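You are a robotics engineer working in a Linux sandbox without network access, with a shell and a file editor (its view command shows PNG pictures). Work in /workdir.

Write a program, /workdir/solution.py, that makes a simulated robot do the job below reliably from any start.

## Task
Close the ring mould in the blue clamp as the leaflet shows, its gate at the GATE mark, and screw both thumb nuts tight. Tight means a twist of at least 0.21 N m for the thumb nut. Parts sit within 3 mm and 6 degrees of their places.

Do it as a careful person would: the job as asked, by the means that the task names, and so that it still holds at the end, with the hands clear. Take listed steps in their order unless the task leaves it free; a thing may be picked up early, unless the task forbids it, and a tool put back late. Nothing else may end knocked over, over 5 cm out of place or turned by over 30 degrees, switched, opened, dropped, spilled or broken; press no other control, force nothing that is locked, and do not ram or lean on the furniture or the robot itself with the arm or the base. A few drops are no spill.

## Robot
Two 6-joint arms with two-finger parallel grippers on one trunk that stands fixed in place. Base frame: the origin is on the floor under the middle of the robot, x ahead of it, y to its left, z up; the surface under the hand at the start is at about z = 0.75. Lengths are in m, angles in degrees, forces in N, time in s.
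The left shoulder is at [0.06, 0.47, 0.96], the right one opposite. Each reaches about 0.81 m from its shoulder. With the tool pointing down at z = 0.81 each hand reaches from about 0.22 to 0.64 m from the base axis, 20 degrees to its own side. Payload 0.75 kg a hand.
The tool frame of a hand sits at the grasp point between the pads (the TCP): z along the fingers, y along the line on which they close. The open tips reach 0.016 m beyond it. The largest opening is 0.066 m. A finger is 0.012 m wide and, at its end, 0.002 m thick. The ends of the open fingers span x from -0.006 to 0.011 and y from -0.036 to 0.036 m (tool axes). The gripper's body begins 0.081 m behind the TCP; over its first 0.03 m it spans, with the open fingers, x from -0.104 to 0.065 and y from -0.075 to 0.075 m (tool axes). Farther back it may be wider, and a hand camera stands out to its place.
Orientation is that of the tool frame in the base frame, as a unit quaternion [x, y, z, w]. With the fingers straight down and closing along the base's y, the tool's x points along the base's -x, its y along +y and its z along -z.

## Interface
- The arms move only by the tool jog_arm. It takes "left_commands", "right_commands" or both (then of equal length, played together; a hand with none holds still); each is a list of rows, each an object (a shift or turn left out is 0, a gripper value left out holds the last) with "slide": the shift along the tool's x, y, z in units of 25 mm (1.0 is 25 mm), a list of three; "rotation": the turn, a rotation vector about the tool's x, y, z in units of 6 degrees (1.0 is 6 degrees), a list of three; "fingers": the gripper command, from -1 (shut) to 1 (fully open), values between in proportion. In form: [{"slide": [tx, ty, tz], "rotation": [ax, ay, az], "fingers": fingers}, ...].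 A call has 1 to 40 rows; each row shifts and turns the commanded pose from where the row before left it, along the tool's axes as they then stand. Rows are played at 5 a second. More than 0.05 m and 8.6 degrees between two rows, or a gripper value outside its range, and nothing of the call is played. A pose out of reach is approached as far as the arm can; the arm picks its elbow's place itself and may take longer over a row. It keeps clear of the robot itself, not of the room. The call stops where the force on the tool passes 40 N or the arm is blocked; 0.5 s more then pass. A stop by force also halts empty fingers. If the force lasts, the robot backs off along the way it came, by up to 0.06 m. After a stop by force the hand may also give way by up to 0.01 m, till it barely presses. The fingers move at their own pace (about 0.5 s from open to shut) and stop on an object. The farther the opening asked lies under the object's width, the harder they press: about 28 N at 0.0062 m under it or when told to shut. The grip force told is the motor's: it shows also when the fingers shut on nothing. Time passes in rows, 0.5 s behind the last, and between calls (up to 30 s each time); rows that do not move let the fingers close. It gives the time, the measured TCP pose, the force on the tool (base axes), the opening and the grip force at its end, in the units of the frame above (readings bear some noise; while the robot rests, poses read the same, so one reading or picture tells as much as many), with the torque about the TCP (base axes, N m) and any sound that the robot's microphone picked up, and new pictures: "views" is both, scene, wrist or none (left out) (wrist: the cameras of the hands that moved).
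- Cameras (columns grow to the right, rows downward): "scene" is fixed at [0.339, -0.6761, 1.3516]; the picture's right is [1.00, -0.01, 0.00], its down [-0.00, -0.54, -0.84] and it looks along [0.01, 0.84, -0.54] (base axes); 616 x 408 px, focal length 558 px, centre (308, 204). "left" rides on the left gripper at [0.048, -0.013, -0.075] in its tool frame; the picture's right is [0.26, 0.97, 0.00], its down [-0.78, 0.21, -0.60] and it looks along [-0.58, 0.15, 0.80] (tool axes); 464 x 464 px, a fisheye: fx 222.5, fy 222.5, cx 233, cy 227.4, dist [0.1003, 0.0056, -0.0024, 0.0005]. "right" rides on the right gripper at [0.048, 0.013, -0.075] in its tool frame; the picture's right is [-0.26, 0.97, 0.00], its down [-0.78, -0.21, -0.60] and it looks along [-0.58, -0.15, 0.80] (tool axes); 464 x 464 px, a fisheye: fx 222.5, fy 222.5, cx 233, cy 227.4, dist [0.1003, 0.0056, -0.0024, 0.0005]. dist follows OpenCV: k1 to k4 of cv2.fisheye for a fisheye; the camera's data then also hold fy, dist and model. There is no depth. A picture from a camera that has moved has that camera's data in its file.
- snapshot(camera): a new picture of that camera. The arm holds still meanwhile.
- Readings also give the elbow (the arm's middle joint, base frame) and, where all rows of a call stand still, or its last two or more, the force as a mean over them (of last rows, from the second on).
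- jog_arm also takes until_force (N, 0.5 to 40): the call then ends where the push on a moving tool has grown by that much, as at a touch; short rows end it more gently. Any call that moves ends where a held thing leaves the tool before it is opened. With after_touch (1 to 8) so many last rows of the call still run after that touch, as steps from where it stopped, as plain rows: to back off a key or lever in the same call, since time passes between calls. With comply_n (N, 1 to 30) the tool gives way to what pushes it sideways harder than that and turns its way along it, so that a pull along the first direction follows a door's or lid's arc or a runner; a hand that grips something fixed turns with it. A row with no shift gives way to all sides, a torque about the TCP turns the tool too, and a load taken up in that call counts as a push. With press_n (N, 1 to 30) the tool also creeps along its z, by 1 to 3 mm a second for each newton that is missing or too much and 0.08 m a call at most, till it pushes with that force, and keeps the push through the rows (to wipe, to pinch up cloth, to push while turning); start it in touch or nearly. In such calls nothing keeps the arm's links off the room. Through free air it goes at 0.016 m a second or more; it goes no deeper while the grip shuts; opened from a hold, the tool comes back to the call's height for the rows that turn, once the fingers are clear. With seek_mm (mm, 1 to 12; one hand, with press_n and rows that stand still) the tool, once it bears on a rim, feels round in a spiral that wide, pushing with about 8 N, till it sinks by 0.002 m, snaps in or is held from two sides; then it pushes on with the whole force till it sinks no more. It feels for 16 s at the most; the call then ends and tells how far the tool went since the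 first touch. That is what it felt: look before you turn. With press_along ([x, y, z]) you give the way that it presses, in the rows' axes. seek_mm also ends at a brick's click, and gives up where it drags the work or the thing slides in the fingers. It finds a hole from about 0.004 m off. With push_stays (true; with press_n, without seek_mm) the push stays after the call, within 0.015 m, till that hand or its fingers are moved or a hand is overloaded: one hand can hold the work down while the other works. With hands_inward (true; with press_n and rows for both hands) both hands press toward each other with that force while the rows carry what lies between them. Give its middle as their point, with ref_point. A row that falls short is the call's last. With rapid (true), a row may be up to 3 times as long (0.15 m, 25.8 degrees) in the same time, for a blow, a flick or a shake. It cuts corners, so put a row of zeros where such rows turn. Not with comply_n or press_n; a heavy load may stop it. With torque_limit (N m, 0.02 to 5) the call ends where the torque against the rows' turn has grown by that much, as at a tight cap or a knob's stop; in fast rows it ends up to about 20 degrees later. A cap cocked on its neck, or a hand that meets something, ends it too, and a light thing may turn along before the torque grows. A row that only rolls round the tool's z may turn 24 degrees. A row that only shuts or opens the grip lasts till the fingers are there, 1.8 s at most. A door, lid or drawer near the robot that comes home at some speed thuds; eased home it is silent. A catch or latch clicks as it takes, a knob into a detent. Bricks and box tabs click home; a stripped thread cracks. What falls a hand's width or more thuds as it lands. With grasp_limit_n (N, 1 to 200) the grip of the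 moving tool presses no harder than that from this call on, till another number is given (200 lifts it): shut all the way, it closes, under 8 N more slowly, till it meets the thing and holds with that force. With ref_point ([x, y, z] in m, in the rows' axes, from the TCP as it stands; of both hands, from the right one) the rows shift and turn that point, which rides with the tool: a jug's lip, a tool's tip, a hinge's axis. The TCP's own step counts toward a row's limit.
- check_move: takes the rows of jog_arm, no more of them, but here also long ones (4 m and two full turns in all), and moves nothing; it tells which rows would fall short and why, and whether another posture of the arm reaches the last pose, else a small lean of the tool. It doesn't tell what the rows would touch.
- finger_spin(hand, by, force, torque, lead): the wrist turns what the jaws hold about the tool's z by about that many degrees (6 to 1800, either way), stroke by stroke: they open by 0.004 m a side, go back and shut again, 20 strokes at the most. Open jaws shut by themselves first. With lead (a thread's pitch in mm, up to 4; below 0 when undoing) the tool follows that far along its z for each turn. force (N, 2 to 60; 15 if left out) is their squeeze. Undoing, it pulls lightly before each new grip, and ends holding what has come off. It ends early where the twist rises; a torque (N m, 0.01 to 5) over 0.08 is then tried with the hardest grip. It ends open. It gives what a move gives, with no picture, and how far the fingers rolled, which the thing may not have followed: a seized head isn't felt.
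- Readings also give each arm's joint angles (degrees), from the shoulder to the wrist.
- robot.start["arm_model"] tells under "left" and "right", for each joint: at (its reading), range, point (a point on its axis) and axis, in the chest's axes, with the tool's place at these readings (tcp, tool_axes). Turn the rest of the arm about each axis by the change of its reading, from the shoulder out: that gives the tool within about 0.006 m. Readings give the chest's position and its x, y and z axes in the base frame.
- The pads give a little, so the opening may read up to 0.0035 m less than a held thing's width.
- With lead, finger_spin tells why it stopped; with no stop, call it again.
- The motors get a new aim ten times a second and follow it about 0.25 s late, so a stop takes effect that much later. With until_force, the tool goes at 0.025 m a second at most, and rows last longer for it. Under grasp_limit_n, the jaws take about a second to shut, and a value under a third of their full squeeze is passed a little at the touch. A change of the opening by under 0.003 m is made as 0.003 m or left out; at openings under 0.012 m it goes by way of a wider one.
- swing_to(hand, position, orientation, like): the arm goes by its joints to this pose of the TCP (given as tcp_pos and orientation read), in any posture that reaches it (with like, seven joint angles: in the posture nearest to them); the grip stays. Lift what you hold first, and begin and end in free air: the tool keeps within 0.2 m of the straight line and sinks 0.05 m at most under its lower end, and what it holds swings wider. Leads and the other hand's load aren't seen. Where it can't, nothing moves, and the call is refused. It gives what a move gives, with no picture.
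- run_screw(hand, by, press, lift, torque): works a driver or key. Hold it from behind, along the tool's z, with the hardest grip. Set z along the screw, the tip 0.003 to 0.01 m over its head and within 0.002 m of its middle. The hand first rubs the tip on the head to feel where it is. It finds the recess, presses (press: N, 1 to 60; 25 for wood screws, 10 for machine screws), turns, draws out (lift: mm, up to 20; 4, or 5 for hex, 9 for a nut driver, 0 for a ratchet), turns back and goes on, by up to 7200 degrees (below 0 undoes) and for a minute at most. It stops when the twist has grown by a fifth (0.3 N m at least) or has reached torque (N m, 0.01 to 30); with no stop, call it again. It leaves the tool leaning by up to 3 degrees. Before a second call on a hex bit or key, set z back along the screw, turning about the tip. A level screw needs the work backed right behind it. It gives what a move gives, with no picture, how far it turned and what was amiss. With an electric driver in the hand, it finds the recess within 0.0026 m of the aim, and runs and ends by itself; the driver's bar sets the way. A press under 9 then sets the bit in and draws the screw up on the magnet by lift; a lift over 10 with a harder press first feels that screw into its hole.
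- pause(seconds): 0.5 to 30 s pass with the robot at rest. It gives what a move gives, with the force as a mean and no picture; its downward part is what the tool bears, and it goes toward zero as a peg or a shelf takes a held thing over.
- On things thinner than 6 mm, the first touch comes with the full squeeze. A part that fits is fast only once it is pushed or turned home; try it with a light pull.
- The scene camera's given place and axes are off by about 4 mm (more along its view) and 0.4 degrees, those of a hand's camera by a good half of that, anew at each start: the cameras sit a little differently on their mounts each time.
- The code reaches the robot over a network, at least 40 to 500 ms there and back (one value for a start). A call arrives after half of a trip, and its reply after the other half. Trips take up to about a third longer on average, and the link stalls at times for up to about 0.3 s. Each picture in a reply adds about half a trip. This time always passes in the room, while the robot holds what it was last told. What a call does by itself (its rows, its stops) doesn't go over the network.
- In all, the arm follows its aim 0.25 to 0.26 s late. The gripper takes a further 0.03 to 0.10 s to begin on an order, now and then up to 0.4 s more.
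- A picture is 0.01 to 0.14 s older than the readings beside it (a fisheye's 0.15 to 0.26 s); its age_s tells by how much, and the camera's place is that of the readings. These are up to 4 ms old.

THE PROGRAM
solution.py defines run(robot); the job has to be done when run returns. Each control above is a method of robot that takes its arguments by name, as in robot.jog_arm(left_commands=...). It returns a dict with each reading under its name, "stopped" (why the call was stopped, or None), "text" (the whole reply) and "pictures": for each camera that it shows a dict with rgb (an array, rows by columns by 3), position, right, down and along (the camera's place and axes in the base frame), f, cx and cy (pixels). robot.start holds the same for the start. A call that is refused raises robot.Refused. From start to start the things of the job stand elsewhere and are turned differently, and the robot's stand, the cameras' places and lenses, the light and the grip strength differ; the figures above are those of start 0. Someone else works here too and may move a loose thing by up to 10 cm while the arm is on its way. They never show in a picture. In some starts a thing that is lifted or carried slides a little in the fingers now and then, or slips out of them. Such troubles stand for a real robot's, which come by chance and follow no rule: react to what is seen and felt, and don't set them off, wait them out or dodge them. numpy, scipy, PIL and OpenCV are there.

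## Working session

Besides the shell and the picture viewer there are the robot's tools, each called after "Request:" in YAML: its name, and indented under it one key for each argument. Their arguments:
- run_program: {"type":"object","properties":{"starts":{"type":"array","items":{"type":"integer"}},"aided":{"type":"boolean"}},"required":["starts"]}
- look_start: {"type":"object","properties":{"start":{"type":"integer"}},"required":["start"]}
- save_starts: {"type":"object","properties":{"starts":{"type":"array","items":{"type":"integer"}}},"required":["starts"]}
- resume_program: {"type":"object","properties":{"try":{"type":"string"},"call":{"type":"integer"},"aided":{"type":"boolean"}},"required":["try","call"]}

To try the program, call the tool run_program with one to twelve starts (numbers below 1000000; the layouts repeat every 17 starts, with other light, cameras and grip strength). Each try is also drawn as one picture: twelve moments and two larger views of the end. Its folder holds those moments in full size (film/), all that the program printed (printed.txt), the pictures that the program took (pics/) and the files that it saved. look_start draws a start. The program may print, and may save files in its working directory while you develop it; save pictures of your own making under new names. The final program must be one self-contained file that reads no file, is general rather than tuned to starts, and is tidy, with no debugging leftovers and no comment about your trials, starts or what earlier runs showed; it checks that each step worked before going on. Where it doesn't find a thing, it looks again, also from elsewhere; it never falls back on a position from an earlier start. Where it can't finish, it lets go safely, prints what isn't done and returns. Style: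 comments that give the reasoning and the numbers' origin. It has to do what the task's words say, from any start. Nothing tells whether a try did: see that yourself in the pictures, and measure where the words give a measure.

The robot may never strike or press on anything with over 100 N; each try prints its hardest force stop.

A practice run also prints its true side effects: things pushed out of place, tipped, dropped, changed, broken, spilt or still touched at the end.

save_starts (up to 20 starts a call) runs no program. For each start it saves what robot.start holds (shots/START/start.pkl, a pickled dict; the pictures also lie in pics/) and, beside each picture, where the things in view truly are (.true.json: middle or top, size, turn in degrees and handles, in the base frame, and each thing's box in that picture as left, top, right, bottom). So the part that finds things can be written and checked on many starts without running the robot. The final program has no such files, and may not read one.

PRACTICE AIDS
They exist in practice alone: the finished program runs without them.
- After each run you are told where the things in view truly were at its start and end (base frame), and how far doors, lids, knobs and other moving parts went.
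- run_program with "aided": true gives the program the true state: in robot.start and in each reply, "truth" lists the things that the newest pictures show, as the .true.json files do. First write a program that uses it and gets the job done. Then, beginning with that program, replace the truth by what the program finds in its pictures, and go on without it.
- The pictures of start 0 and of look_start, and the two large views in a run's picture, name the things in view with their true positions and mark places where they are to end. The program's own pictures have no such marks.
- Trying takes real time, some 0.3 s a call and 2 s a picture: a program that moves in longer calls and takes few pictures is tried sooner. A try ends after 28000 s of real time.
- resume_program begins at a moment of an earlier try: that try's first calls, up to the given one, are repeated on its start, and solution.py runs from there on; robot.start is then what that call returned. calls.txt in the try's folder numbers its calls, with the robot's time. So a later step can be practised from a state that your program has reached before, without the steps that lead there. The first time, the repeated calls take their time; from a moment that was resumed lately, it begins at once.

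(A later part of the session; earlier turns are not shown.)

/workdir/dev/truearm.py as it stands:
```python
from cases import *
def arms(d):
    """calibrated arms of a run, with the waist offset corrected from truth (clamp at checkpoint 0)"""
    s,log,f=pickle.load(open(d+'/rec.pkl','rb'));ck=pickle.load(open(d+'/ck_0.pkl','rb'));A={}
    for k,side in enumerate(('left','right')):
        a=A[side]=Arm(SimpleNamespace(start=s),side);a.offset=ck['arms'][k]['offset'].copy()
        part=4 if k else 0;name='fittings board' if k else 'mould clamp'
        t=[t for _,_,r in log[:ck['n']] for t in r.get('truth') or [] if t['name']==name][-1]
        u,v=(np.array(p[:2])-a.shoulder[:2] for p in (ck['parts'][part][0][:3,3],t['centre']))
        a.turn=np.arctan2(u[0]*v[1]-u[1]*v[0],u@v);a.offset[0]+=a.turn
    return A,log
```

```bash
cd /workdir/dev/src; cat 60_job.py
```

```text
# ---------------------------------------------------------------- the job

RESTING = (3, 3, 0.6, 0.3, 0.3, 4)  # doubt in the pose of a thing that lies flat (mm, degrees)
SEATED = (0.6, 0.6, 0.5, 0.3, 0.3, 1)  # the same, for a part that sits in the clamp
PLACED = (2, 2, 1, 2, 2, 3)  # the same, to check a part that has just been put in
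HELD = (2, 0.4, 2, 1, 3, 1)  # in the tool: the pads fix it sideways; along them it can slide and pivot
# Slides in the fingers (mm along the tool's x and z) to start fits from; a fit catches within about 2 mm.
SLIDES = [list(itertools.product(*steps)) for steps in (((0, -2.5, 2.5), (0, 2.5)), (range(-9, 10, 2), range(-6, 10, 3)))]
EASY = 4  # the cost of a move that leans the hand by about 35 degrees
# Offsets (mm, along and across the pads) to try when a part doesn't enter; its chamfer catches within 1.2 mm.
TRIALS = (0, 0), (0, 0), (1.5, 0), (-1.5, 0), (0, 1.3), (0, -1.3), (3, 0), (-3, 0)
FREE = (10, 10, 10, 5, 5, 5)  # the same, seen by a hand that isn't calibrated
# Roll, outward lean and sideways lean (degrees) and opening (mm) for the pictures that calibrate a hand.
STATIONS = (0, -18, 0, 66), (80, 10, 15, 40), (0, 35, 0, 14), (-80, 20, -15, 66), (-140, 0, 10, 26)
FARTHEST = 0.68  # x beyond which neither arm reaches; the leaflet stands there
CLOSE, AFAR = 0.21, 0.34  # from the camera to what it looks at
TOUR = (0.4, 0.2), (0.52, -0.07), (0.53, 0.25), (0.35, -0.08)  # these pictures cover the table as far as the arms reach


class Job:
    def __init__(self, robot):
        self.robot = robot
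        self.left, self.right = Arm(robot, "left"), Arm(robot, "right")
        self.parts = make_parts()
        self.everything = [p for entry in vars(self.parts).values() for p in (entry if isinstance(entry, list) else [entry])]
        self.no_good = []  # places where a part couldn't be set down

    def around(self, *but):
        """The things whose places are known."""
        return [part for part in self.everything if part.pose is not None and part not in but]

    # ---- moving about

    def park(self, arm):
        """Back to the arm's own side, clear of the other arm and of the table."""
        self.travel(arm, frame([0.3, 0.75 * arm.shoulder[1], TABLE + 0.2]) @ DOWN)

    def travel(self, arm, tool):
        """Up, across over whatever stands near the way, and down to the pose."""
        other = self.right if arm is self.left else self.left
        if apart(other.tool, tool) < 0.3 and abs(other.tool[1, 3]) < 0.3:
            self.park(other)
        way = [arm.forward(q) for q in np.linspace(arm.joints, arm.joints_for(tool), 12) + arm.offset]
        span = max(0.07, arm.held.radius + 0.03 if arm.held else 0)
        top = TABLE
        for part in self.around(arm.held):
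            points = carry(part.pose, np.vstack(part.clouds))
            near = cKDTree([carry(pose, TIPS)[:2] for pose in way]).query(points[:, :2])[0] < span
            top = points[near, 2].max(initial=top)
        lowest = carry(arm.grip, np.vstack(arm.held.clouds)) if arm.held else TIPS[None]
        up, down = (max(0, top + 22 * MM - carry(pose, lowest)[:, 2].min()) for pose in (arm.tool, tool))
        if up:
            arm.line(self.within_reach(arm, raised(arm.tool, up)))
        arm.swing(self.within_reach(arm, raised(tool, down)))
        if down:
            arm.line(tool)

    @staticmethod
    def within_reach(arm, tool):
        """The pose, drawn toward the shoulder if the arm would be overstretched there."""
        inward = (arm.shoulder - tool[:3, 3]) * [1, 1, 0]
        for share in np.arange(0, 0.2, 0.005):
            if arm.joints_for(frame(share * inward) @ tool)[2] > LOWEST[2]:
                break
        return frame(share * inward) @ tool

    # ---- calibrating

    def calibrate(self, arm, anchor):
        """Find the camera's true mount from the fingers, then the joints' offsets from views of `anchor`."""
        shots = []
        for *angles, opening in STATIONS:
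            self.travel(arm, viewpoint(arm, carry(anchor.pose, anchor.height * Z), 0.22, *angles))
            arm.fingers(opening * MM)
            shots.append((arm.look(), arm.joints))
        sights = [(View(view.picture, np.eye(4), arm.mount, view.opening), finger_edges(view.opening)) for view, _ in shots]
        fingers = fit(sights, np.eye(4), arm.mount, (3, 3, 6, 0.3, 0.3, 0.3), (), (20, 12, 8, 5, 3, 2, 2))
        if fingers.match < 0.5:
            raise Trouble(f"the {arm.side} camera doesn't show its fingers where they should be")
        arm.mount = inv(fingers.pose) @ arm.mount
        sightings = {}
        for second, (number, (view, joints)) in itertools.product((False, True), enumerate(shots)):
            # The second round starts from the first one's result, and so can't slip onto a wrong edge.
            view.tool = arm.forward(joints + arm.offset)
            view.set_mount(arm.mount)
            pose = anchor.pose if second else search(view, anchor, TABLE, anchor.pose[:2, 3], 0.06, yaw_of(anchor.pose))[0][1]
            found = best_fit(view, anchor, [pose], FREE, ())
            if found.match > 0.6 and found.share > 0.5:
                spread = inv(found.information + np.eye(6)) + np.diag(np.repeat([0.15 * MM, 0.05 * DEG], 3) ** 2)
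                sightings[number] = joints, inv(view.tool) @ found.pose, inv(np.linalg.cholesky(spread))
                misfit = self.solve_offsets(arm, anchor, sightings.values())
        if len(sightings) < 4 or misfit > 3:
            raise Trouble(f"the {arm.side} hand's views of the {anchor.name} don't agree")
        arm.calibrated = True
        arm.read(arm.reply)

    @staticmethod
    def solve_offsets(arm, anchor, sightings):
        """The offsets that make all sightings show one flat pose; gives their misfit in standard deviations."""
        def misfits(values):
            pose = frame([*values[6:8], TABLE], Z * values[8])
            gaps = [(weight, inv(pose) @ arm.forward(joints + values[:6]) @ seen) for joints, seen, weight in sightings]
            # The arm's joints are off by about a degree, the wrist's by several.
            prior = values[:6] / (np.array([0.3, 1, 1, 4, 4, 4]) * DEG)
            return np.concatenate([weight @ np.r_[gap[:3, 3], rotvec(gap)] for weight, gap in gaps] + [prior])

        solution = least_squares(misfits, np.r_[arm.offset, anchor.pose[:2, 3], yaw_of(anchor.pose)], loss="soft_l1")
        arm.offset, anchor.pose = solution.x[:6], frame([*solution.x[6:8], TABLE], Z * solution.x[8])
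        return np.sqrt(np.mean(solution.fun ** 2))

    def tie_arms(self, part):
        """Turn both arms' frames about their waists until they agree on where the part is."""
        arms, seen = (self.left, self.right), []
        for arm in arms:
            self.travel(arm, viewpoint(arm, part.pose[:3, 3], CLOSE))
            if not self.confirm(arm.look(), part, 0.05):
                raise Trouble(f"the {arm.side} hand doesn't see the {part.name}")
            seen.append(part.pose)

        def turns(angles):
            return [frame(arm.shoulder) @ turn(Z, angle) @ frame(-arm.shoulder) for arm, angle in zip(arms, angles)]

        angles = least_squares(lambda angles: np.subtract(*(turns(angles) @ np.array(seen)))[:2, 3], [0, 0]).x
        if abs(angles).max() > 5 * DEG:
            raise Trouble(f"the two hands don't agree on the {part.name}")
        for arm, angle in zip(arms, angles):
            arm.offset[0] += angle
            arm.read(arm.reply)
        self.parts.clamp.pose = turns(angles)[0] @ self.parts.clamp.pose
        part.pose = turns(angles)[0] @ seen[0]

    # ---- looking at things

    def survey(self, again):
        parts = self.parts
        for part in self.everything:
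            part.pose = part.base = None
        self.park(self.right)
        for arm, anchor in (self.left, parts.clamp), (self.right, parts.board):
            self.find([anchor], only=self.left)
            self.calibrate(arm, anchor)
        self.tie_arms(parts.board)
        self.find([parts.core, *parts.nuts, *parts.spacers, *parts.pins, parts.plate], parts.board.pose)
        self.find([parts.pink, parts.yellow])

    def find(self, missing, near=None, only=None):
        """Look for things: about the pose `near`, then all over the table, then again from other sides.

        What is made out from afar or in part is only believed after a close look.
        """
        places = ([] if near is None else [(near[:2, 3], CLOSE)]) + [(xy, AFAR) for xy in TOUR]
        looks = [(*place, roll, True) for roll in (0, 60, -60) for place in places]
        while missing and looks:
            centre, distance, roll, planned = looks.pop(0)
            target = np.r_[centre, TABLE + 0.02]
            arm = only or self.nearer(target)
            self.travel(arm, viewpoint(arm, target, distance, roll))
            view = arm.look()
            for part in list(missing):
                seen = self.spot(view, part, centre, 0.7 * distance, RESTING if arm.calibrated else FREE)
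                if seen and seen.sure:
                    if part.pose is None:
                        part.pose = seen.pose
                    self.shift(part, min(likenesses(part, seen.pose), key=lambda pose: norm(pose - part.pose)))
                    part.floor, part.base = seen.floor, seen.base
                    missing.remove(part)
                elif seen and planned:
                    looks.insert(0, (seen.pose[:2, 3], CLOSE, roll, False))
        if missing:
            raise Trouble("not found: " + ", ".join(part.name for part in missing))

    def look_again(self, part):
        """Go and see where a resting thing is now."""
        arm = self.left if part is self.parts.clamp else self.nearer(part.pose[:3, 3])
        self.travel(arm, viewpoint(arm, part.pose[:3, 3], CLOSE))
        if not self.confirm(arm.look(), part, 0.04):
            self.find([part], part.pose)

    def nearer(self, point):
        return min(self.left, self.right, key=lambda arm: norm(arm.shoulder - point))

    def spot(self, view, part, centre, radius, doubt):
        """The best sighting of a part within `radius` of `centre` in a picture, or None."""
        return max(self.sightings(view, part, centre, radius, doubt), default=None,
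                   key=lambda seen: seen.likeness * (1 if part.mirrors else seen.score))

    def sightings(self, view, part, centre, radius, doubt):
        # A load hides over half of a part's colour and outline.
        allowance = 2.5 if any(other.rests_on(part) for other in self.around()) and part is not self.parts.board else 1
        for floor in {round(floor, 3) for base in [None] + self.around() for floor in self.floors(part, base)}:
            for likeness, guess in search(view, part, floor, centre, radius, count=20 if part.round else 3):
                likeness, base = likeness * allowance, self.under(part, guess)
                if (likeness < 0.45 or guess[0, 3] > FARTHEST or part.round and self.explained(view, part, guess)
                        or all(abs(floor - allowed) > 2 * MM for allowed in self.floors(part, base))):
                    continue
                # Beyond the table's edge, the screws in the robot's stand look like small parts.
                if part.round and not base and view.bare(carry(guess, ring(24) * (part.radius + 14 * MM))).mean() < 0.6:
                    continue
                seen = best_fit(view, part, [guess], doubt, self.around())
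                seen.floor, seen.base, seen.likeness = floor, base, likeness
                seen.pose, marked = read_mark(view, part, seen.pose)
                # Look-alikes of the small parts (lettering, holes, drawings) have a likeness of up to 0.65.
                seen.sure = (marked and likeness > (0.66 if part.round else 0.55) and seen.share > 0.7
                             and norm((view.eye - seen.pose)[:3, 3]) < 1.3 * CLOSE)
                if part.mirrors or seen.match > 0.6 and seen.score > 0.45:
                    yield seen

    def explained(self, view, part, pose):
        """Whether another round thing (a stud, a peg, a twin) is in the line of sight to the part's upper face."""
        eye = view.eye[:3, 3]
        beyond = eye + 1.5 * (carry(pose, part.height * Z)[None] - eye)
        return any(solid.hides(carry(inv(other.pose), eye), carry(inv(other.pose), beyond), 2 * MM, 2 * MM)[0]
                   for other in self.around(part) for solid in other.solids if isinstance(solid, Rod))

    def under(self, part, pose):
        """The highest known thing at this place, None for the table."""
        there = [other for other in self.around(part)
                 if not other.rests_on(part) and other.solids[0].outside(carry(inv(other.pose), pose[:3, 3])) < 0]
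        return max(there, key=lambda other: other.floor + other.height, default=None)

    def floors(self, part, base):
        """The heights at which a part that is looked for can stand on `base`."""
        if base is None:
            return [TABLE, TABLE + REST_HEIGHT] if part is self.parts.plate else [TABLE]
        if part in self.parts.pins:
            return [TABLE + 6 * MM] if base is self.parts.board else []  # in its holes
        return [base.floor + base.height] if not base.round and part.radius < base.radius else []

    def confirm(self, view, part, radius=0.018, doubt=RESTING):
        """Look for a resting part where it is believed to be, and correct its pose."""
        flat = level(part.pose)
        flat[2, 3] = part.floor
        found = locate(view, part, flat, radius, doubt, self.around())
        if found:
            self.shift(part, found.pose)
        return bool(found)

    def see_clamp(self, view):
        """Correct the clamp's pose, unless what is held hides all but a few centimetres of its outline."""
        clamp = self.parts.clamp
        if not self.confirm(view, clamp) and outline(view, clamp, clamp.pose, self.around()).silhouette.sum() > 30:
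            raise Trouble("the clamp isn't where it was seen")

    def shift(self, part, pose):
        """Give a part a new pose, and take along what rests on it."""
        for other in self.around():
            if other.base is part:
                self.shift(other, pose @ inv(part.pose) @ other.pose)
        part.pose = pose

    def feel_grip(self, arm, view):
        """Measure how the held part sits in the fingers."""
        part = arm.held
        # The halves are of rubber and get narrower in the grip.
        squash = np.diag([min(1, (arm.opening + PAD_GIVE) / part.width) if part.turns == 1 else 1, 1, 1, 1])
        for slides in SLIDES:
            guesses = [arm.tool @ frame([x * MM, 0, z * MM]) @ arm.grip @ squash for x, z in slides]
            found = best_fit(view, part, guesses, HELD, self.around(), arm.tool @ frame(TIPS))
            if found.match > 0.65 and found.score > 0.4:
                break
        else:
            raise Trouble(f"the {part.name} doesn't sit in the fingers as it was taken")
        pose = found.pose @ inv(squash)
        # A pin is too thin for its distance to be judged within 3 mm, so only a plain slide is believed.
        if part not in self.parts.pins or norm((pose - part.pose)[:3, 3]) > 3.5 * MM:
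            arm.grip, part.pose = inv(arm.tool) @ pose, pose

    def clutter(self, centre, part):
        """A search tree of the spots on the table about `centre` that aren't seen to be bare, leaving out `part`."""
        self.travel(self.left, viewpoint(self.left, np.r_[centre, TABLE], AFAR))
        view = self.left.look()
        spots = (grid(0.25, 4 * MM) + [*centre, TABLE]).reshape(-1, 3)
        bare = view.bare(spots)
        for other in self.around():
            if other is part or other.rests_on(part):
                bare |= other.hides(other.pose, view.eye[:3, 3], spots, 7 * MM, 7 * MM)
        for other in self.around(part):
            if other.floor < TABLE + 0.013:
                bare &= other.solids[0].outside(carry(inv(other.pose), spots)) > 0
        return cKDTree(spots[~bare])

    def free_places(self, part):
        """Poses on the bare table between the arms that have room for the part, the handiest first."""
        taken = self.clutter((0.33, 0.04), part)
        places = [frame([x, y, TABLE], Z * yaw) for x in np.arange(0.26, 0.46, 0.015) for y in np.arange(-0.1, 0.2, 0.015)
                  for yaw in ([0] if part.round else np.arange(0, 360 / part.turns, 15) * DEG)]
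        rated = []
        for pose in places:
            room = taken.query(carry(pose, part.footprint))[0].min()
            if room > 16 * MM and all(apart(pose, other) > 0.04 for other in self.no_good):
                reach = max(norm(arm.shoulder - pose[:3, 3]) for arm in (self.left, self.right))
                rated.append((reach - min(room, 0.04), pose))
        return [pose for _, pose in sorted(rated, key=lambda entry: entry[0])]

    # ---- taking and putting

    def take(self, plan, part):
        arm = plan.arm
        part.pose = plan.source
        hold = inv(part.pose) @ plan.tool
        self.travel(arm, raised(plan.tool, 0.05))
        arm.fingers(part.width + ROOM_TO_GRASP)
        for height, radius in (part.height + 6 * MM, 0.018), (3 * MM, 0.006):
            if not self.confirm(arm.look(), part, radius):
                raise Trouble(f"the {part.name} isn't where it was seen")
            tool = level(part.pose) @ hold
            arm.settle(raised(tool, height), 1.5 * MM, 2.5 * MM)
        arm.settle(tool, 0.9 * MM, 0.9 * MM)
        arm.close_on(part.name, part.width)
        arm.held, arm.grip, part.base = part, squeezed(inv(arm.tool) @ part.pose, part), None
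        arm.line(raised(arm.tool, 0.025), step=4 * MM)

    @staticmethod
    def sink(arm, tool):
        """Go straight down, to 3 mm under the pose or until the way is blocked; gives the height left.

        The push stays at 2 N: all fits are loose, and at twice that a part can slide up the pads.
        """
        stalls = 0
        while stalls < 2:
            left = arm.tool[2, 3] - tool[2, 3]
            if left < -2 * MM:
                break
            arm.steer(raised(tool, max(left - 3 * MM, -3 * MM)), -2 * stalls * Z)
            stalls = stalls + 1 if arm.tool[2, 3] - tool[2, 3] > left - 0.8 * MM else 0
        return arm.tool[2, 3] - tool[2, 3]

    @staticmethod
    def shake(arm, reach):
        """Rock a part that hangs on the step at the foot of a stud's thread, under a light push."""
        low, centre = raised(arm.tool, -3 * MM), frame(arm.held.pose[:3, 3])
        ways = ring(8)[[0, 4, 2, 6, 1, 5, 3, 7]] * reach  # to and fro through the middle, where it drops
        poses = [frame(way) @ centre @ turn(Z, twist * DEG) @ inv(centre) @ low for way in ways for twist in (-1, 1)]
        arm.follow([arm.joints_for(pose) for pose in poses + [low]], 0 * Z)

    def put(self, arm, base, seat, entry):
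        """Lower the held part to the pose `seat` on `base`; it may first touch at `entry` above that."""
        part = arm.held
        # Where the fingers would touch first, the part can be let go to drop the last bit.
        cost, _, pose = best_way_to_put(arm, part, inv(arm.grip), [raised(base.pose @ seat, 2.5 * MM)], self.around(part))
        if cost == np.inf:
            raise Trouble(f"the {part.name} can't be put in as it is held")
        seat = inv(base.pose) @ raised(pose, -2.5 * MM)
        self.travel(arm, raised(pose @ inv(arm.grip), entry + 0.02))
        self.aim_at(arm, base, seat, entry + 0.01, 1.5 * MM)
        for ahead, aside in TRIALS:
            trial = frame((inv(base.pose) @ level(arm.tool))[:3, :2] @ [ahead * MM, aside * MM]) @ seat
            self.aim_at(arm, base, trial, entry + 3 * MM, 0.9 * MM)
            left = self.sink(arm, base.pose @ trial @ inv(arm.grip))
            for reach in (3, 4, 5, 6):
                if 3.5 * MM < left < entry - 5 * MM:
                    self.shake(arm, reach * MM)
                    left = self.sink(arm, base.pose @ trial @ inv(arm.grip))
            if left < 3.5 * MM and (part not in self.parts.nuts or self.bites(arm)):
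                return
            arm.line(raised(arm.tool, entry + 6 * MM - (part.pose - base.pose @ seat)[2, 3]))
        raise Trouble(f"the {part.name} doesn't go in")

    def aim_at(self, arm, base, seat, height, across):
        """Measure the held part and its seat in one picture, and bring it over that."""
        view = arm.look()
        self.feel_grip(arm, view)
        self.see_clamp(view)
        if base is not self.parts.clamp:
            self.confirm(view, base, 0, SEATED)
        arm.settle(raised(base.pose @ seat @ inv(arm.grip), height), across)

    def let_go(self, arm):
        part = arm.held
        arm.relax()
        arm.held = None
        arm.fingers(part.width + ROOM_TO_RELEASE)
        arm.line(raised(arm.tool, part.height + 0.015), step=4 * MM)

    def set_down(self, arm, places):
        """Stand the held part on the table, at the easiest of these places."""
        part = arm.held
        cost, tool, pose = best_way_to_put(arm, part, inv(arm.grip), places, self.around(part))
        if cost == np.inf:
            raise Trouble(f"there is no room to set the {part.name} down")
        self.travel(arm, raised(tool, 0.025))
        self.feel_grip(arm, arm.look())
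        tool = pose @ inv(arm.grip)
        arm.settle(raised(tool, 6 * MM), 2 * MM, 2 * MM)
        if self.sink(arm, tool) > 4 * MM:
            self.no_good.append(pose)
            raise Trouble(f"the {part.name} doesn't get down to the table")
        self.let_go(arm)
        part.floor, part.pose[2, 3] = TABLE, TABLE

    def fetch(self, part, goal):
        """Get the part into the left hand, by way of the table if that makes for easier grasps."""
        obstacles, upright = self.around(part), part in self.parts.nuts
        def last_leg(source):
            return plan_move(self.left, part, source, [goal], obstacles, upright)

        direct = last_leg(part.pose)
        if direct.cost > EASY:
            cost, first = direct.cost - 2, None
            places = self.free_places(part)
            for place in places[:8] + places[8:120:8]:
                second = last_leg(place)
                for arm in (self.right, self.left) if second.cost < cost else ():
                    plan = plan_move(arm, part, part.pose, [place], obstacles)
                    if max(plan.cost, second.cost) < cost:
                        cost, first = max(plan.cost, second.cost), plan
            if first:
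                self.take(first, part)
                self.set_down(first.arm, [first.goal])
                direct = last_leg(part.pose)
        if direct.cost == np.inf:
            raise Trouble(f"there is no way to take the {part.name} to its place")
        self.take(direct, part)


def squeezed(grip, part):
    """The pose of a part in the tool once the pads have centred it and set it square."""
    axis = np.cross(grip[:3, 2], np.cross(Y, grip[:3, 2])) if part.round else grip[:3, abs(grip[1, :2]).argmax()]
    square = frame(rotation=np.cross(axis * np.sign(axis[1]), Y))
    grip = frame(TIPS) @ square @ frame(-TIPS) @ grip
    grip[1, 3] = 0
    return grip
```

```bash
cd /workdir/dev/src; cat 70_steps.py; cd ..; cat hook.py exp.py build.sh
```

```text
# ---------------------------------------------------------------- the steps

ATTEMPTS = 5
DRAG = 4, 6, 8, 11, 14  # N: the soft arm is led ahead by these forces in turn, until the clamp has followed
NUT_START, NUT_SEAT, PITCH = 71.5, 64, 1.25  # mm; a nut drops 4.5 mm over the stud's tip before the thread begins
RUN_DOWN = 1950 * DEG  # that leaves a nut 0.7 mm short of its seat
STROKE = 155 * DEG  # the wrist rolls this far to either side
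# The twist asked for (0.21 N m), the wrist's friction (up to 0.1) and a reserve; the fingers slip at about 0.55.
TIGHT = 0.36
TWIST_RATE = 0.016 / DEG  # N m per radian, once a nut bears on its spacer


class Moulder(Job):
    def steps(self):
        """The steps in the leaflet's order, as (name, action); places are in mm, the entry height last."""
        p = self.parts

        def installing(part, base, place, entry):
            return f"putting in a {part.name}", lambda again: self.install(part, base, frame(np.array(place) * MM), entry * MM, again)

        yield "finding the parts", self.survey
        yield "drawing the clamp nearer", self.draw_near
        yield installing(p.pink, p.clamp, (0, 0, 14), 8)
        for pin, hole in zip(p.pins, PIN_HOLES):
            yield installing(pin, p.pink, (*hole, 7), 9)
        yield installing(p.core, p.pink, (*CORE_HOLE, 7), 9)
        yield installing(p.yellow, p.pink, (0, 0, 16), 11)
        yield "drawing the clamp nearer", self.draw_near  # the halves may have been in its way
        yield installing(p.plate, p.clamp, (0, 0, 46), 30)
        for spacer, x in zip(p.spacers, STUDS):
            yield installing(spacer, p.clamp, (x, 0, 54), 22)
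        for nut, x in zip(p.nuts, STUDS):
            yield installing(nut, p.clamp, (x, 0, NUT_START), 4.5)
        yield "screwing the nuts down", self.run_down
        yield "tightening the nuts", self.tighten
        yield "seeing that both nuts are down on their spacers", self.inspect

    def persist(self, action):
        """Carry out a step; after trouble, free the hands and begin it anew."""
        for attempt in range(ATTEMPTS):
            try:
                if attempt:
                    self.free_hands()
                return action(attempt > 0)
            except (Trouble, self.robot.Refused, ValueError, cv2.error) as trouble:  # the last two: a fit broke down
                print(f"Trouble: {trouble}")
        raise Trouble(f"a step failed {ATTEMPTS} times")

    def free_hands(self):
        """Stand what a hand holds on the table, and draw back a hand that is down among the things."""
        for arm in self.left, self.right:
            arm.relax()
            if not arm.held and arm.opening < 0.05:
                arm.fingers(arm.opening + 0.01)
            rise = TABLE + LIFT - carry(arm.tool, arm.point())[2]
            if rise > 0:
                arm.line(self.within_reach(arm, raised(arm.tool, rise)))
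        for arm in self.left, self.right:
            if arm.held:
                self.set_down(arm, self.free_places(arm.held)[:40])

    def draw_near(self, again):
        """Slide the clamp by a stud until an upright hand reaches both, as far as there is room for that."""
        arm, clamp = self.left, self.parts.clamp
        if again:
            self.look_again(clamp)
        for _ in range(4):
            if overreach(arm, clamp.pose) < 0:
                return
            pull = plan_pull(arm, clamp, self.clutter(clamp.pose[:2, 3] + [-0.04, 0.03], clamp), self.around())
            if pull is None:
                return
            hold = inv(clamp.pose) @ pull.tool
            self.travel(arm, raised(pull.tool, 0.065))
            arm.fingers(STUD_OPENING)
            self.see_clamp(arm.look())
            for height in 0.06, 0.03, 0:
                arm.settle(raised(clamp.pose @ hold, height), 1.5 * MM, 2 * MM)
            arm.close_on("stud", 8 * MM)
            start = arm.tool
            for force in DRAG:
                arm.line(frame(pull.direction * pull.length) @ start, 4 * MM, force * pull.direction)
                if (arm.tool - start)[:3, 3] @ pull.direction > pull.length - 4 * MM:
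                    break
            arm.relax()
            arm.fingers(STUD_OPENING)
            for way in [(carry(arm.tool, TIPS) - carry(start, TIPS)) * [1, 1, 0] / 10] * 10:
                self.shift(clamp, pulled(clamp.pose, pull.stud, way))
            arm.line(raised(arm.tool, 0.065))
            self.look_again(clamp)

    def install(self, part, base, seat, entry, again):
        """Bring a part to the pose `seat` on `base`, which it enters from `entry` higher."""
        if again:
            self.draw_near(again)
            if self.seated(part, base, seat) and part not in self.parts.nuts:
                return
            if part.base is self.parts.board:
                self.look_again(part.base)
            self.find([part], part.pose)
        self.fetch(part, base.pose @ seat)
        self.put(self.left, base, seat, entry)
        self.let_go(self.left)
        if not self.seated(part, base, seat):
            raise Trouble(f"the {part.name} isn't seen in its place")

    def seated(self, part, base, seat):
        """Whether a picture shows the part within 2.5 mm and 4 degrees of its place; up to three are taken."""
        arm = self.left
        for roll in None, 40, -60:
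            if roll:
                self.travel(arm, viewpoint(arm, carry(base.pose, seat[:3, 3]), 0.16, roll, 15))
            view = arm.look()
            self.confirm(view, self.parts.clamp)
            pose = level(base.pose @ seat)
            likeness = search(view, part, pose[2, 3], pose[:2, 3], 4 * MM, yaw_of(pose), 1)[0][0]
            seen = locate(view, part, pose, 4 * MM, PLACED, self.around(part))
            if (likeness > 0.35 and seen and norm((seen.pose - pose)[:3, 3]) < 2.5 * MM
                    and norm(rotvec(inv(pose) @ seen.pose)[:2 if part.round else 3]) < 4 * DEG):
                part.pose, part.floor, part.base = pose, pose[2, 3], base
                return True
        return False

    # ---- the nuts

    def bites(self, arm):
        """Give the held nut a first turn, and tell by a light pull whether the thread has caught."""
        def turn_nut(angle):
            centre = frame(arm.held.pose[:3, 3])
            poses = [centre @ turn(Z, -share * angle) @ inv(centre) @ arm.tool for share in np.linspace(0, 1, 20)[1:]]
            arm.follow([arm.joints_for(pose) for pose in poses], -1 * Z)

        angle = min(STROKE - arm.joints[5], 130 * DEG)
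        turn_nut(angle)
        before = arm.tool
        arm.line(raised(before, 8 * MM), 3 * MM, 0 * Z)
        if (arm.tool - before)[2, 3] > 3 * MM:
            turn_nut(-angle)
            return False
        arm.held.turned = angle
        return True

    def grasp_nut(self, nut, roll, point):
        """Close the upright hand on a nut on its stud, with `point` of the tool on its axis and the wrist at `roll`."""
        def pose():
            tool = frame(nut.pose[:3, 3] + 9 * MM * Z) @ DOWN
            return tool @ turn(Z, roll - arm.joints_for(tool @ frame(-point))[5]) @ frame(-point)

        arm = self.left
        nut.pose[2, 3] = TABLE + max(NUT_SEAT, NUT_START - PITCH * nut.turned / (2 * np.pi)) * MM
        arm.fingers(nut.width + 8 * MM)
        if apart(arm.tool, pose()) < 0.01 and arm.tool[2, 3] < pose()[2, 3] + 0.01:
            arm.roll(roll - arm.aim[5])
            self.confirm(arm.look(), self.parts.clamp, 0)  # the strokes make it creep
        else:
            self.travel(arm, raised(pose(), 0.025))
            self.see_clamp(arm.look())
            arm.settle(raised(pose(), 0.012), 1.5 * MM, 2 * MM)
        arm.settle(pose(), 1 * MM, 1 * MM)
        arm.close_on(nut.name, nut.width)

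    def run_down(self, again):
        """Run both nuts nearly home; one that went all the way alone would tip the plate."""
        arm = self.left
        if again:
            self.look_again(self.parts.clamp)
        for nut in self.parts.nuts:
            while nut.turned < RUN_DOWN - 20 * DEG:
                self.grasp_nut(nut, -STROKE, TIPS * Z)  # on the wrist's own axis, nothing else has to move
                nut.turned += arm.roll(min(2 * STROKE, RUN_DOWN - nut.turned))
                if arm.twist() > 0.25:
                    break

    def tighten(self, again):
        """Turn the nuts by turns, until each has been found tight after the other one."""
        if again:
            self.look_again(self.parts.clamp)
        tight = self.most_twist = 0  # the plate shares the load out, so the twist at one nut tells of both
        for nut in self.parts.nuts * 12:
            tight = tight + 1 if self.wrench(nut) else 0
            if tight == 3:
                self.left.fingers(nut.width + 8 * MM)
                return
        raise Trouble("the nuts don't get tight")

    def wrench(self, nut):
        """Turn a nut by up to 100 degrees, in steps that shrink as the twist grows; tell whether it is tight."""
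        arm, felt = self.left, [0]
        self.grasp_nut(nut, -50 * DEG, TIPS)  # in the middle of the pads, or a high twist squeezes it out
        while arm.joints[5] < 50 * DEG and min(felt[-2:]) < TIGHT:
            nut.turned += arm.roll(np.clip(0.6 * (TIGHT - self.most_twist) / TWIST_RATE, 2.5 * DEG, 12 * DEG), 4 * DEG)
            felt.append(arm.twist())
            self.most_twist = max(self.most_twist, felt[-1])
            arm.check_grip(nut.name, nut.width)
        arm.relax()
        return min(felt[-2:]) >= TIGHT

    def inspect(self, again):
        """A nut that had jammed higher up would feel tight too."""
        self.free_hands()
        self.look_again(self.parts.clamp)
        for nut, x in zip(self.parts.nuts, STUDS):
            if not self.seated(nut, self.parts.clamp, frame(np.array([x, 0, NUT_SEAT]) * MM)):
                raise Trouble("a nut isn't seen on its spacer")

    def withdraw(self, again):
        self.free_hands()
        self.park(self.left)
        self.park(self.right)


def run(robot):
    job = Moulder(robot)
    steps = list(job.steps())
    try:
        while steps:
            job.persist(steps[0][1])
            del steps[0]
        print("The mould is closed and both nuts are tight.")
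    except Trouble as trouble:
        print(f"Gave up, for {trouble}. Not done:", "; ".join(name for name, _ in steps))
    try:
        job.persist(job.withdraw)
    except Trouble:
        print("The hands could not be cleared.")


# ================= DEV HOOK
import pickle, time, traceback, sys
np.set_printoptions(precision=2, suppress=True, linewidth=200)
LOGF = open("dev.log", "w")
def say(*a):
    print(f"[{REC.n}]", *a, file=LOGF, flush=True)
class REC:
    n = 0; log = []
class Recorder:
    def __init__(s, robot):
        s.robot = robot; s.start = robot.start; s.Refused = robot.Refused
    def __getattr__(s, name):
        def call(**k):
            r = getattr(s.robot, name)(**k); REC.n += 1
            slim = dict(r)
            if r.get("pictures"):
                slim["pictures"] = {c: dict(p, rgb=cv2.imencode(".png", p["rgb"])[1]) for c, p in r["pictures"].items()}
            REC.log.append((name, k, slim))
            if r["stopped"] or "out of reach" in r["text"]: say("STOP", name, r["stopped"], "reach" in r["text"])
            return r
        return call
def true_pose(t):
    return frame(t["centre"][:2] + [t["foot_top_z"][0]], Z * t["yaw"] * DEG)
NAMES = {"clamp": "mould clamp", "pink half": "pink mould half", "yellow half": "yellow mould half"}
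def truths(reply, part):
    return [t for t in reply.get("truth") or [] if t["name"] == NAMES.get(part.name, part.name)]
def p6(T):
    return np.r_[T[:3, 3] / MM, rotvec(T) / DEG]
def trace(cls, name, show):
    f = getattr(cls, name)
    def g(*a, **k):
        r = f(*a, **k); say(name, *show(r, *a, **k)); return r
    setattr(cls, name, g)
_best = best_fit
FITS = []
def best_fit(view, part, guesses, *a):
    r = _best(view, part, guesses, *a)
    say("  fit", part.name, f"share {r.share:.2f} match {r.match:.2f} score {r.score:.2f}", p6(inv(guesses[0]) @ r.pose))
    FITS.append((REC.n, part.name, view.eye, r.pose, r.match))
    return r
def _err(arm, tool):
    return np.r_[(tool - arm.tool)[:3, 3] / MM, rotvec(tool @ inv(arm.tool)) / DEG]
trace(Arm, "line", lambda r, arm, tool, step=0, force=None: (arm.side[0], "err", _err(arm, tool), "F", force, "bias", arm.bias / DEG))
trace(Arm, "settle", lambda r, arm, tool, *a, **k: (r, (carry(tool, arm.point()) - carry(arm.tool, arm.point())) / MM))
trace(Arm, "fingers", lambda r, arm, o: (f"{o/MM:.1f} -> {arm.opening/MM:.1f}",))
trace(Job, "sink", lambda r, *a: (f"left {r/MM:.2f}",)); Job.sink = staticmethod(Job.sink)
trace(Job, "calibrate", lambda r, job, arm, anchor: (arm.side, arm.offset / DEG, p6(anchor.pose), arm.mount[:3, 3] / MM))
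_so = Job.solve_offsets
def _so2(arm, anchor, s):
    r = _so(arm, anchor, s); say("solve", len(s), f"{r:.2f}", arm.offset / DEG); return r
Job.solve_offsets = staticmethod(_so2)
LOOKS = []
_look = Arm.look
def _look2(arm):
    v = _look(arm); LOOKS.append((REC.n, arm.side, v.tool, arm.mount, v.opening, arm.calibrated, arm.held and arm.held.name, arm.grip)); return v
Arm.look = _look2
def dev_run(robot, body):
    rec = Recorder(robot); t0 = time.process_time()
    try:
        body(rec)
    except Exception:
        say(traceback.format_exc()); _print(traceback.format_exc()[-60:])
    finally:
        pickle.dump((robot.start, REC.log, FITS), open("rec.pkl", "wb")); pickle.dump((getattr(REC, "base", 0), LOOKS), open("looks.pkl", "wb")); pickle.dump(CASES, open("cases.pkl", "wb")); say("cpu", time.process_time() - t0)
trace(Job, "spot", lambda r, job, view, part, *a: (part.name, *((r.sure, f"like {r.likeness:.2f} share {r.share:.2f} match {r.match:.2f} score {r.score:.2f}", p6(r.pose)) if r else ("-",))))
def report(job, reply, only=None):
    for part in job.around():
        ts = truths(reply, part)
        if ts and only in (None, part):
            t = min(ts, key=lambda t: norm(np.array(t["centre"][:2]) - part.pose[:2, 3]))
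            d = p6(inv(true_pose(t)) @ part.pose); d[:3] = (part.pose - true_pose(t))[:3, 3] / MM
            if part.round: d[5] = 0
            elif part.turns == 2: d[5] = (d[5] + 90) % 180 - 90
            say("vs truth", part.name, d, t["centre"], t["tilt"])
ARMKEYS = "offset calibrated bias grip aim mount shoulder links".split()
def checkpoint(job, tag):
    idx = lambda p: None if p is None else job.everything.index(p)
    st = dict(n=REC.n, start=job.robot.start, arms=[dict({k: getattr(a, k) for k in ARMKEYS}, held=idx(a.held)) for a in (job.left, job.right)],
              parts=[(p.pose, p.floor, idx(p.base)) for p in job.everything], turned=[p.turned for p in job.parts.nuts])
    pickle.dump(st, open(f"ck_{tag}.pkl", "wb")); say("checkpoint", tag)
def restore(robot, path):
    st = pickle.load(open(path, "rb")); now = robot.start; robot.start = st["start"]; job = Moulder(robot); REC.n = REC.base = st["n"]
    at = lambda i: None if i is None else job.everything[i]
    for p, (pose, floor, base) in zip(job.everything, st["parts"]): p.pose, p.floor, p.base = pose, floor, at(base)
    for p, t in zip(job.parts.nuts, st.get('turned', ())): p.turned = t
    for a, d in zip((job.left, job.right), st["arms"]):
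        a.__dict__.update(d); a.held = at(d["held"]); a.read(now)
    return job
_take = Job.take
def _take2(job, plan, part):
    say("take", part.name, plan.arm.side, f"cost {plan.cost:.1f} lean {np.degrees(np.arccos(-plan.tool[2,2])):.0f}", plan.arm.joints_for(plan.tool) / DEG); return _take(job, plan, part)
Job.take = _take2

trace(Moulder, "bites", lambda r, *a: (r,))
trace(Moulder, "seated", lambda r, job, part, *a: (part.name, r))
trace(Moulder, "wrench", lambda r, job, nut: (r, f"turned {nut.turned / DEG:.0f}", " ".join(f"{100 * t:.0f}" for t in TW), TW.clear() or "", [t["yaw"] for t in truths(job.left.reply, nut)]))
TW = []
_tw = Arm.twist
def _tw2(arm):
    TW.append(_tw(arm)); return TW[-1]
Arm.twist = _tw2
_pp = plan_pull
def plan_pull(arm, clamp, *a):
    r = _pp(arm, clamp, *a); say("pull", f"over {overreach(arm, clamp.pose) / MM:.0f}", r and (r.stud / MM, r.direction, round(r.length / MM)), p6(clamp.pose)); return r
_search = search
def search(view, part, *a, **k):
    r = _search(view, part, *a, **k)
    if len(r) == 1: say("  fit search", part.name, f"{r[0][0]:.2f}")
    return r
_print = print
def print(*a, **k):
    if "file" in k: _print(*a, **k)
    if "file" not in k: say("PRINT", *a, *([traceback.format_exc()] if sys.exc_info()[0] not in (None, Trouble) else []))
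CASES = []
def _case(name):
    f = getattr(Moulder, name)
    def g(job, *a, **k):
        idx = lambda p: None if p is None else job.everything.index(p)
        c = dict(kind=name, n=REC.n, state=[(None if p.pose is None else p.pose.copy(), p.floor, idx(p.base)) for p in job.everything],
                 args=[("part", idx(x)) if isinstance(x, Part) else x for x in a if not isinstance(x, (View, Arm))])
        CASES.append(c); r = f(job, *a, **k); c["result"] = r if name == "confirm" else r and (r.sure, r.pose) if name == "spot" else None
        return r
    setattr(Moulder, name, g)
for _n in "confirm", "spot", "feel_grip": _case(_n)
_run = run
def body(robot):
    job = restore(robot, f"/workdir/runs/{RESUME[0]}/ck_{RESUME[1]}.pkl") if RESUME else Moulder(robot)
    steps = list(job.steps())
    for number, (name, action) in enumerate(steps):
        if RESUME and number <= RESUME[1] or number > LAST: continue
        say("=====", number, name, f"t={job.left.reply['t']:.0f}")
        job.persist(action); checkpoint(job, number)
    job.free_hands(); job.park(job.left); job.park(job.right); print("done")
def run(robot):
    dev_run(robot, body)
RESUME = None
LAST = 99
#!/bin/bash
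# build.sh [extra files]: solution.py = src/* + extras
cd /workdir; cat dev/src/*.py > solution.py; for f in "$@"; do cat dev/$f >> solution.py; done; python3 -m py_compile solution.py && rm -rf __pycache__
```

```bash
cd /workdir/dev; cat c2.py c3.py gripset.py cases.py sum.py; ls ../runs | tail -15
```

```text
from gripset import *
import copy
name=sys.argv[1];C=[]
for c in gripcases('03[57]',name):
    job=c.job;clamp=job.parts.clamp
    if c.arm.side!='left' or apart(c.part.pose,clamp.pose)>0.07 or not c.first or c.t['tilt']>1: continue
    if not job.confirm(c.view,clamp): continue
    tc=[t for t in c.all if t['name']=='mould clamp'][0];T=level(clamp.pose)@inv(true_pose(tc));T[2,3]=0
    true=carry(T,c.t['centre'])
    others=[copy.copy(p) for p in job.around(c.part)];part=copy.copy(c.part);c.view.held=part
    C.append((c.run,c.n,c.view,part,others,c.arm.tool,true))
pickle.dump([(r,n,v.picture,v.tool,v.mount,v.opening,p.pose,[(o.name,o.pose) for o in os_],true) for r,n,v,p,os_,tool,true in C],open(f'/tmp/grip_{name}.pkl','wb'))
from cases import *
def load(name):
    C=[]
    for r,n,pic,tool,mount,op,pose,os_,true in pickle.load(open(f'/tmp/grip_{name}.pkl','rb')):
        def mk(nm,pose):
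            E=[p for e in vars(make_parts()).values() for p in (e if isinstance(e,list) else [e])];p=[p for p in E if nm in p.name][0];p.pose=pose;return p
        part=mk(name,pose);C.append((r,n,View(pic,tool,mount,op,part),part,[mk(*o) for o in os_],tool,true))
    return C
def rep(C,label,fn):
    E=[]
    for r,n,view,part,others,tool,true in C:
        pose=fn(view,part,others,tool);E.append(np.r_[(pose[:3,3]-true+[0,0,part.height/2])@level(tool)[:3,:3]/MM,tilt_of(pose)/DEG])
    E=np.array(E);print(label,len(E),'mean',E.mean(0),'std',E.std(0),'max',abs(E).max(0));return E
if __name__=='__main__':
    C=load(sys.argv[1]);rep(C,'prior',lambda v,p,o,t:p.pose)
    for doubt in (2,.4,2,1,3,1),(2,.4,.3,.5,1,1),(1,.3,.3,.3,.5,1),(.5,.2,.3,.3,.5,1):
        rep(C,doubt,lambda v,p,o,t:best_fit(v,p,[p.pose],doubt,o,frame(p.pose[:3,3]+[0,0,.013])@level(t)).pose)
    T=[]
    for r,n,view,part,others,tool,true in C[::2][:16]:
        im=draw(g,view,part,frame(true-[0,0,part.height/2]),others,5,95);cv2.putText(im,f'{r}:{n}',(3,14),0,.5,(0,255,255),1);T.append(im)
    show(T,8)
from truearm import *
def gripcases(prefix,name=None):
    for d in sorted(glob.glob(f'/workdir/runs/{prefix}*')):
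        A,log=arms(d);last=None
        for c in cases(d.split('/')[-1],'feel_grip',name):
            if not c.truth: continue
            a=A[c.arm.side];W=frame(a.shoulder)@turn(Z,-a.turn)@frame(-a.shoulder)
            t=min(c.truth,key=lambda t:norm(t['centre']-c.arm.tool[:3,3]));c.t=t
            c.centre=carry(W,t['centre']);c.first=last is None or c.n-last[0]>14 or last[1]!=c.part.name;last=(c.n,c.part.name)
            yield c
def err(c,pose):
    h=level(c.arm.tool);return (carry(pose,[0,0,c.part.height/2])-c.centre)@h[:3,:3]/MM
if __name__=='__main__':
    R={}
    for c in gripcases('03[57]'):
        if c.first: R.setdefault(c.part.name,[]).append(np.r_[err(c,c.part.pose),c.t['tilt']])
    for k,v in R.items():
        v=np.array(v);print(k,len(v),'mean',v.mean(0),'std',v.std(0),'big',[r.round(1).tolist() for r in v if norm(r[[0,2]]-np.median(v,0)[[0,2]])>2.8])
"""recorded vision cases, with the job's state at that moment"""
import sys;sys.path.insert(0,'/workdir/dev')
from rp import *
os.makedirs('/tmp/rp',exist_ok=True);os.chdir('/tmp/rp');g=source();globals().update({k:v for k,v in g.items() if not k.startswith('__')})
NAMES={"clamp":"mould clamp","pink half":"pink mould half","yellow half":"yellow mould half"}
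def true_pose(t): return frame(t["centre"][:2]+[t["foot_top_z"][0]],Z*t["yaw"]*DEG)
def cases(prefix,kind,name=None,only=None):
    for d in sorted(glob.glob(f'/workdir/runs/{prefix}*')):
        if not os.path.exists(d+'/cases.pkl'):continue
        start,log,_=pickle.load(open(d+'/rec.pkl','rb'));base,L=pickle.load(open(d+'/looks.pkl','rb'));L={l[0]:l for l in L};run=d.split('start')[-1]
        job=Moulder(SimpleNamespace(start=start));E=job.everything
        for c in pickle.load(open(d+'/cases.pkl','rb')):
            if c['kind']!=kind or c['n'] not in L or only and (int(run),c['n']) not in only:continue
            args=[E[a[1]] if isinstance(a,tuple) and a[0]=='part' else a for a in c['args']]
            n,side,tool,mount,op,cal,held,grip=L[c['n']]
            for p,(pose,floor,b) in zip(E,c['state']):p.pose,p.floor,p.base=pose,floor,None if b is None else E[b]
            held=held and min((p for p in E if p.name==held and p.pose is not None),key=lambda p:norm((p.pose-tool)[:3,3]))
            part=args[0] if args else held
            if name and name not in part.name:continue
            r=fat(log[n-1-base][2]);arm=getattr(job,side);arm.tool,arm.mount,arm.opening,arm.held,arm.grip=tool,mount,op,held,grip
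            yield SimpleNamespace(run=run,n=n,job=job,arm=arm,part=part,args=args[1:],result=c.get('result'),view=View(r['pictures'][side],tool,mount,op,held),
                truth=[t for t in r.get('truth') or [] if t['name']==NAMES.get(part.name,part.name)],all=r.get('truth'))
def tile(c,pose,text='',z=3,half=150):
    im=draw(g,c.view,c.part,pose,c.job.around(),z,half);cv2.putText(im,f'{c.run}:{c.n} {text}',(3,14),0,.5,(0,255,255),1);return im
"""one-screen summary of runs: sum.py PREFIX [-v]"""
import sys,glob,re
for d in sorted(glob.glob(f'/workdir/runs/{sys.argv[1]}*')):
    print('##',d.split('/')[-1]);out=''
    for l in open(d+'/dev.log'):
        m=re.match(r'\[(\d+)\] (.*)',l.rstrip())
        if not m: continue
        n,t=m.groups()
        if t.startswith('====='): out+=f' {t.split()[1]}@{n}:'
        elif t.startswith('take'): w=re.search(r'(left|right) cost (\S+) lean (\d+)',t);out+=f' {w[1][0].upper()}{w[2]}/{w[3]}'
        elif t.startswith('sink'): out+=' s'+f'{float(t.split()[-1]):.1f}'
        elif t.startswith('seated'): out+=' ok' if 'True' in t else ' N'
        elif t.startswith('bites'): out+=' bit' if 'True' in t else ' NOBITE'
        elif t.startswith('settle False'): out+=' ~'
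        elif t.startswith("STOP"): out+="R" if t.endswith("None True") else "" if "left the tool" in t else f" !{n} {t[13:70]}!"
        elif t.startswith(("PRINT Trouble","Trace")): out+=f" !{n} {t[15:55]}!"
        elif t.startswith('cpu'): out+=' cpu'+t[3:7]
    print(out.strip())
035_start25
035_start26
035_start27
035_start28
036_start0
037_start24
037_start25
037_start26
037_start27
037_start29
037_start30
037_start31
037_start32
037_start33
037_start34
```

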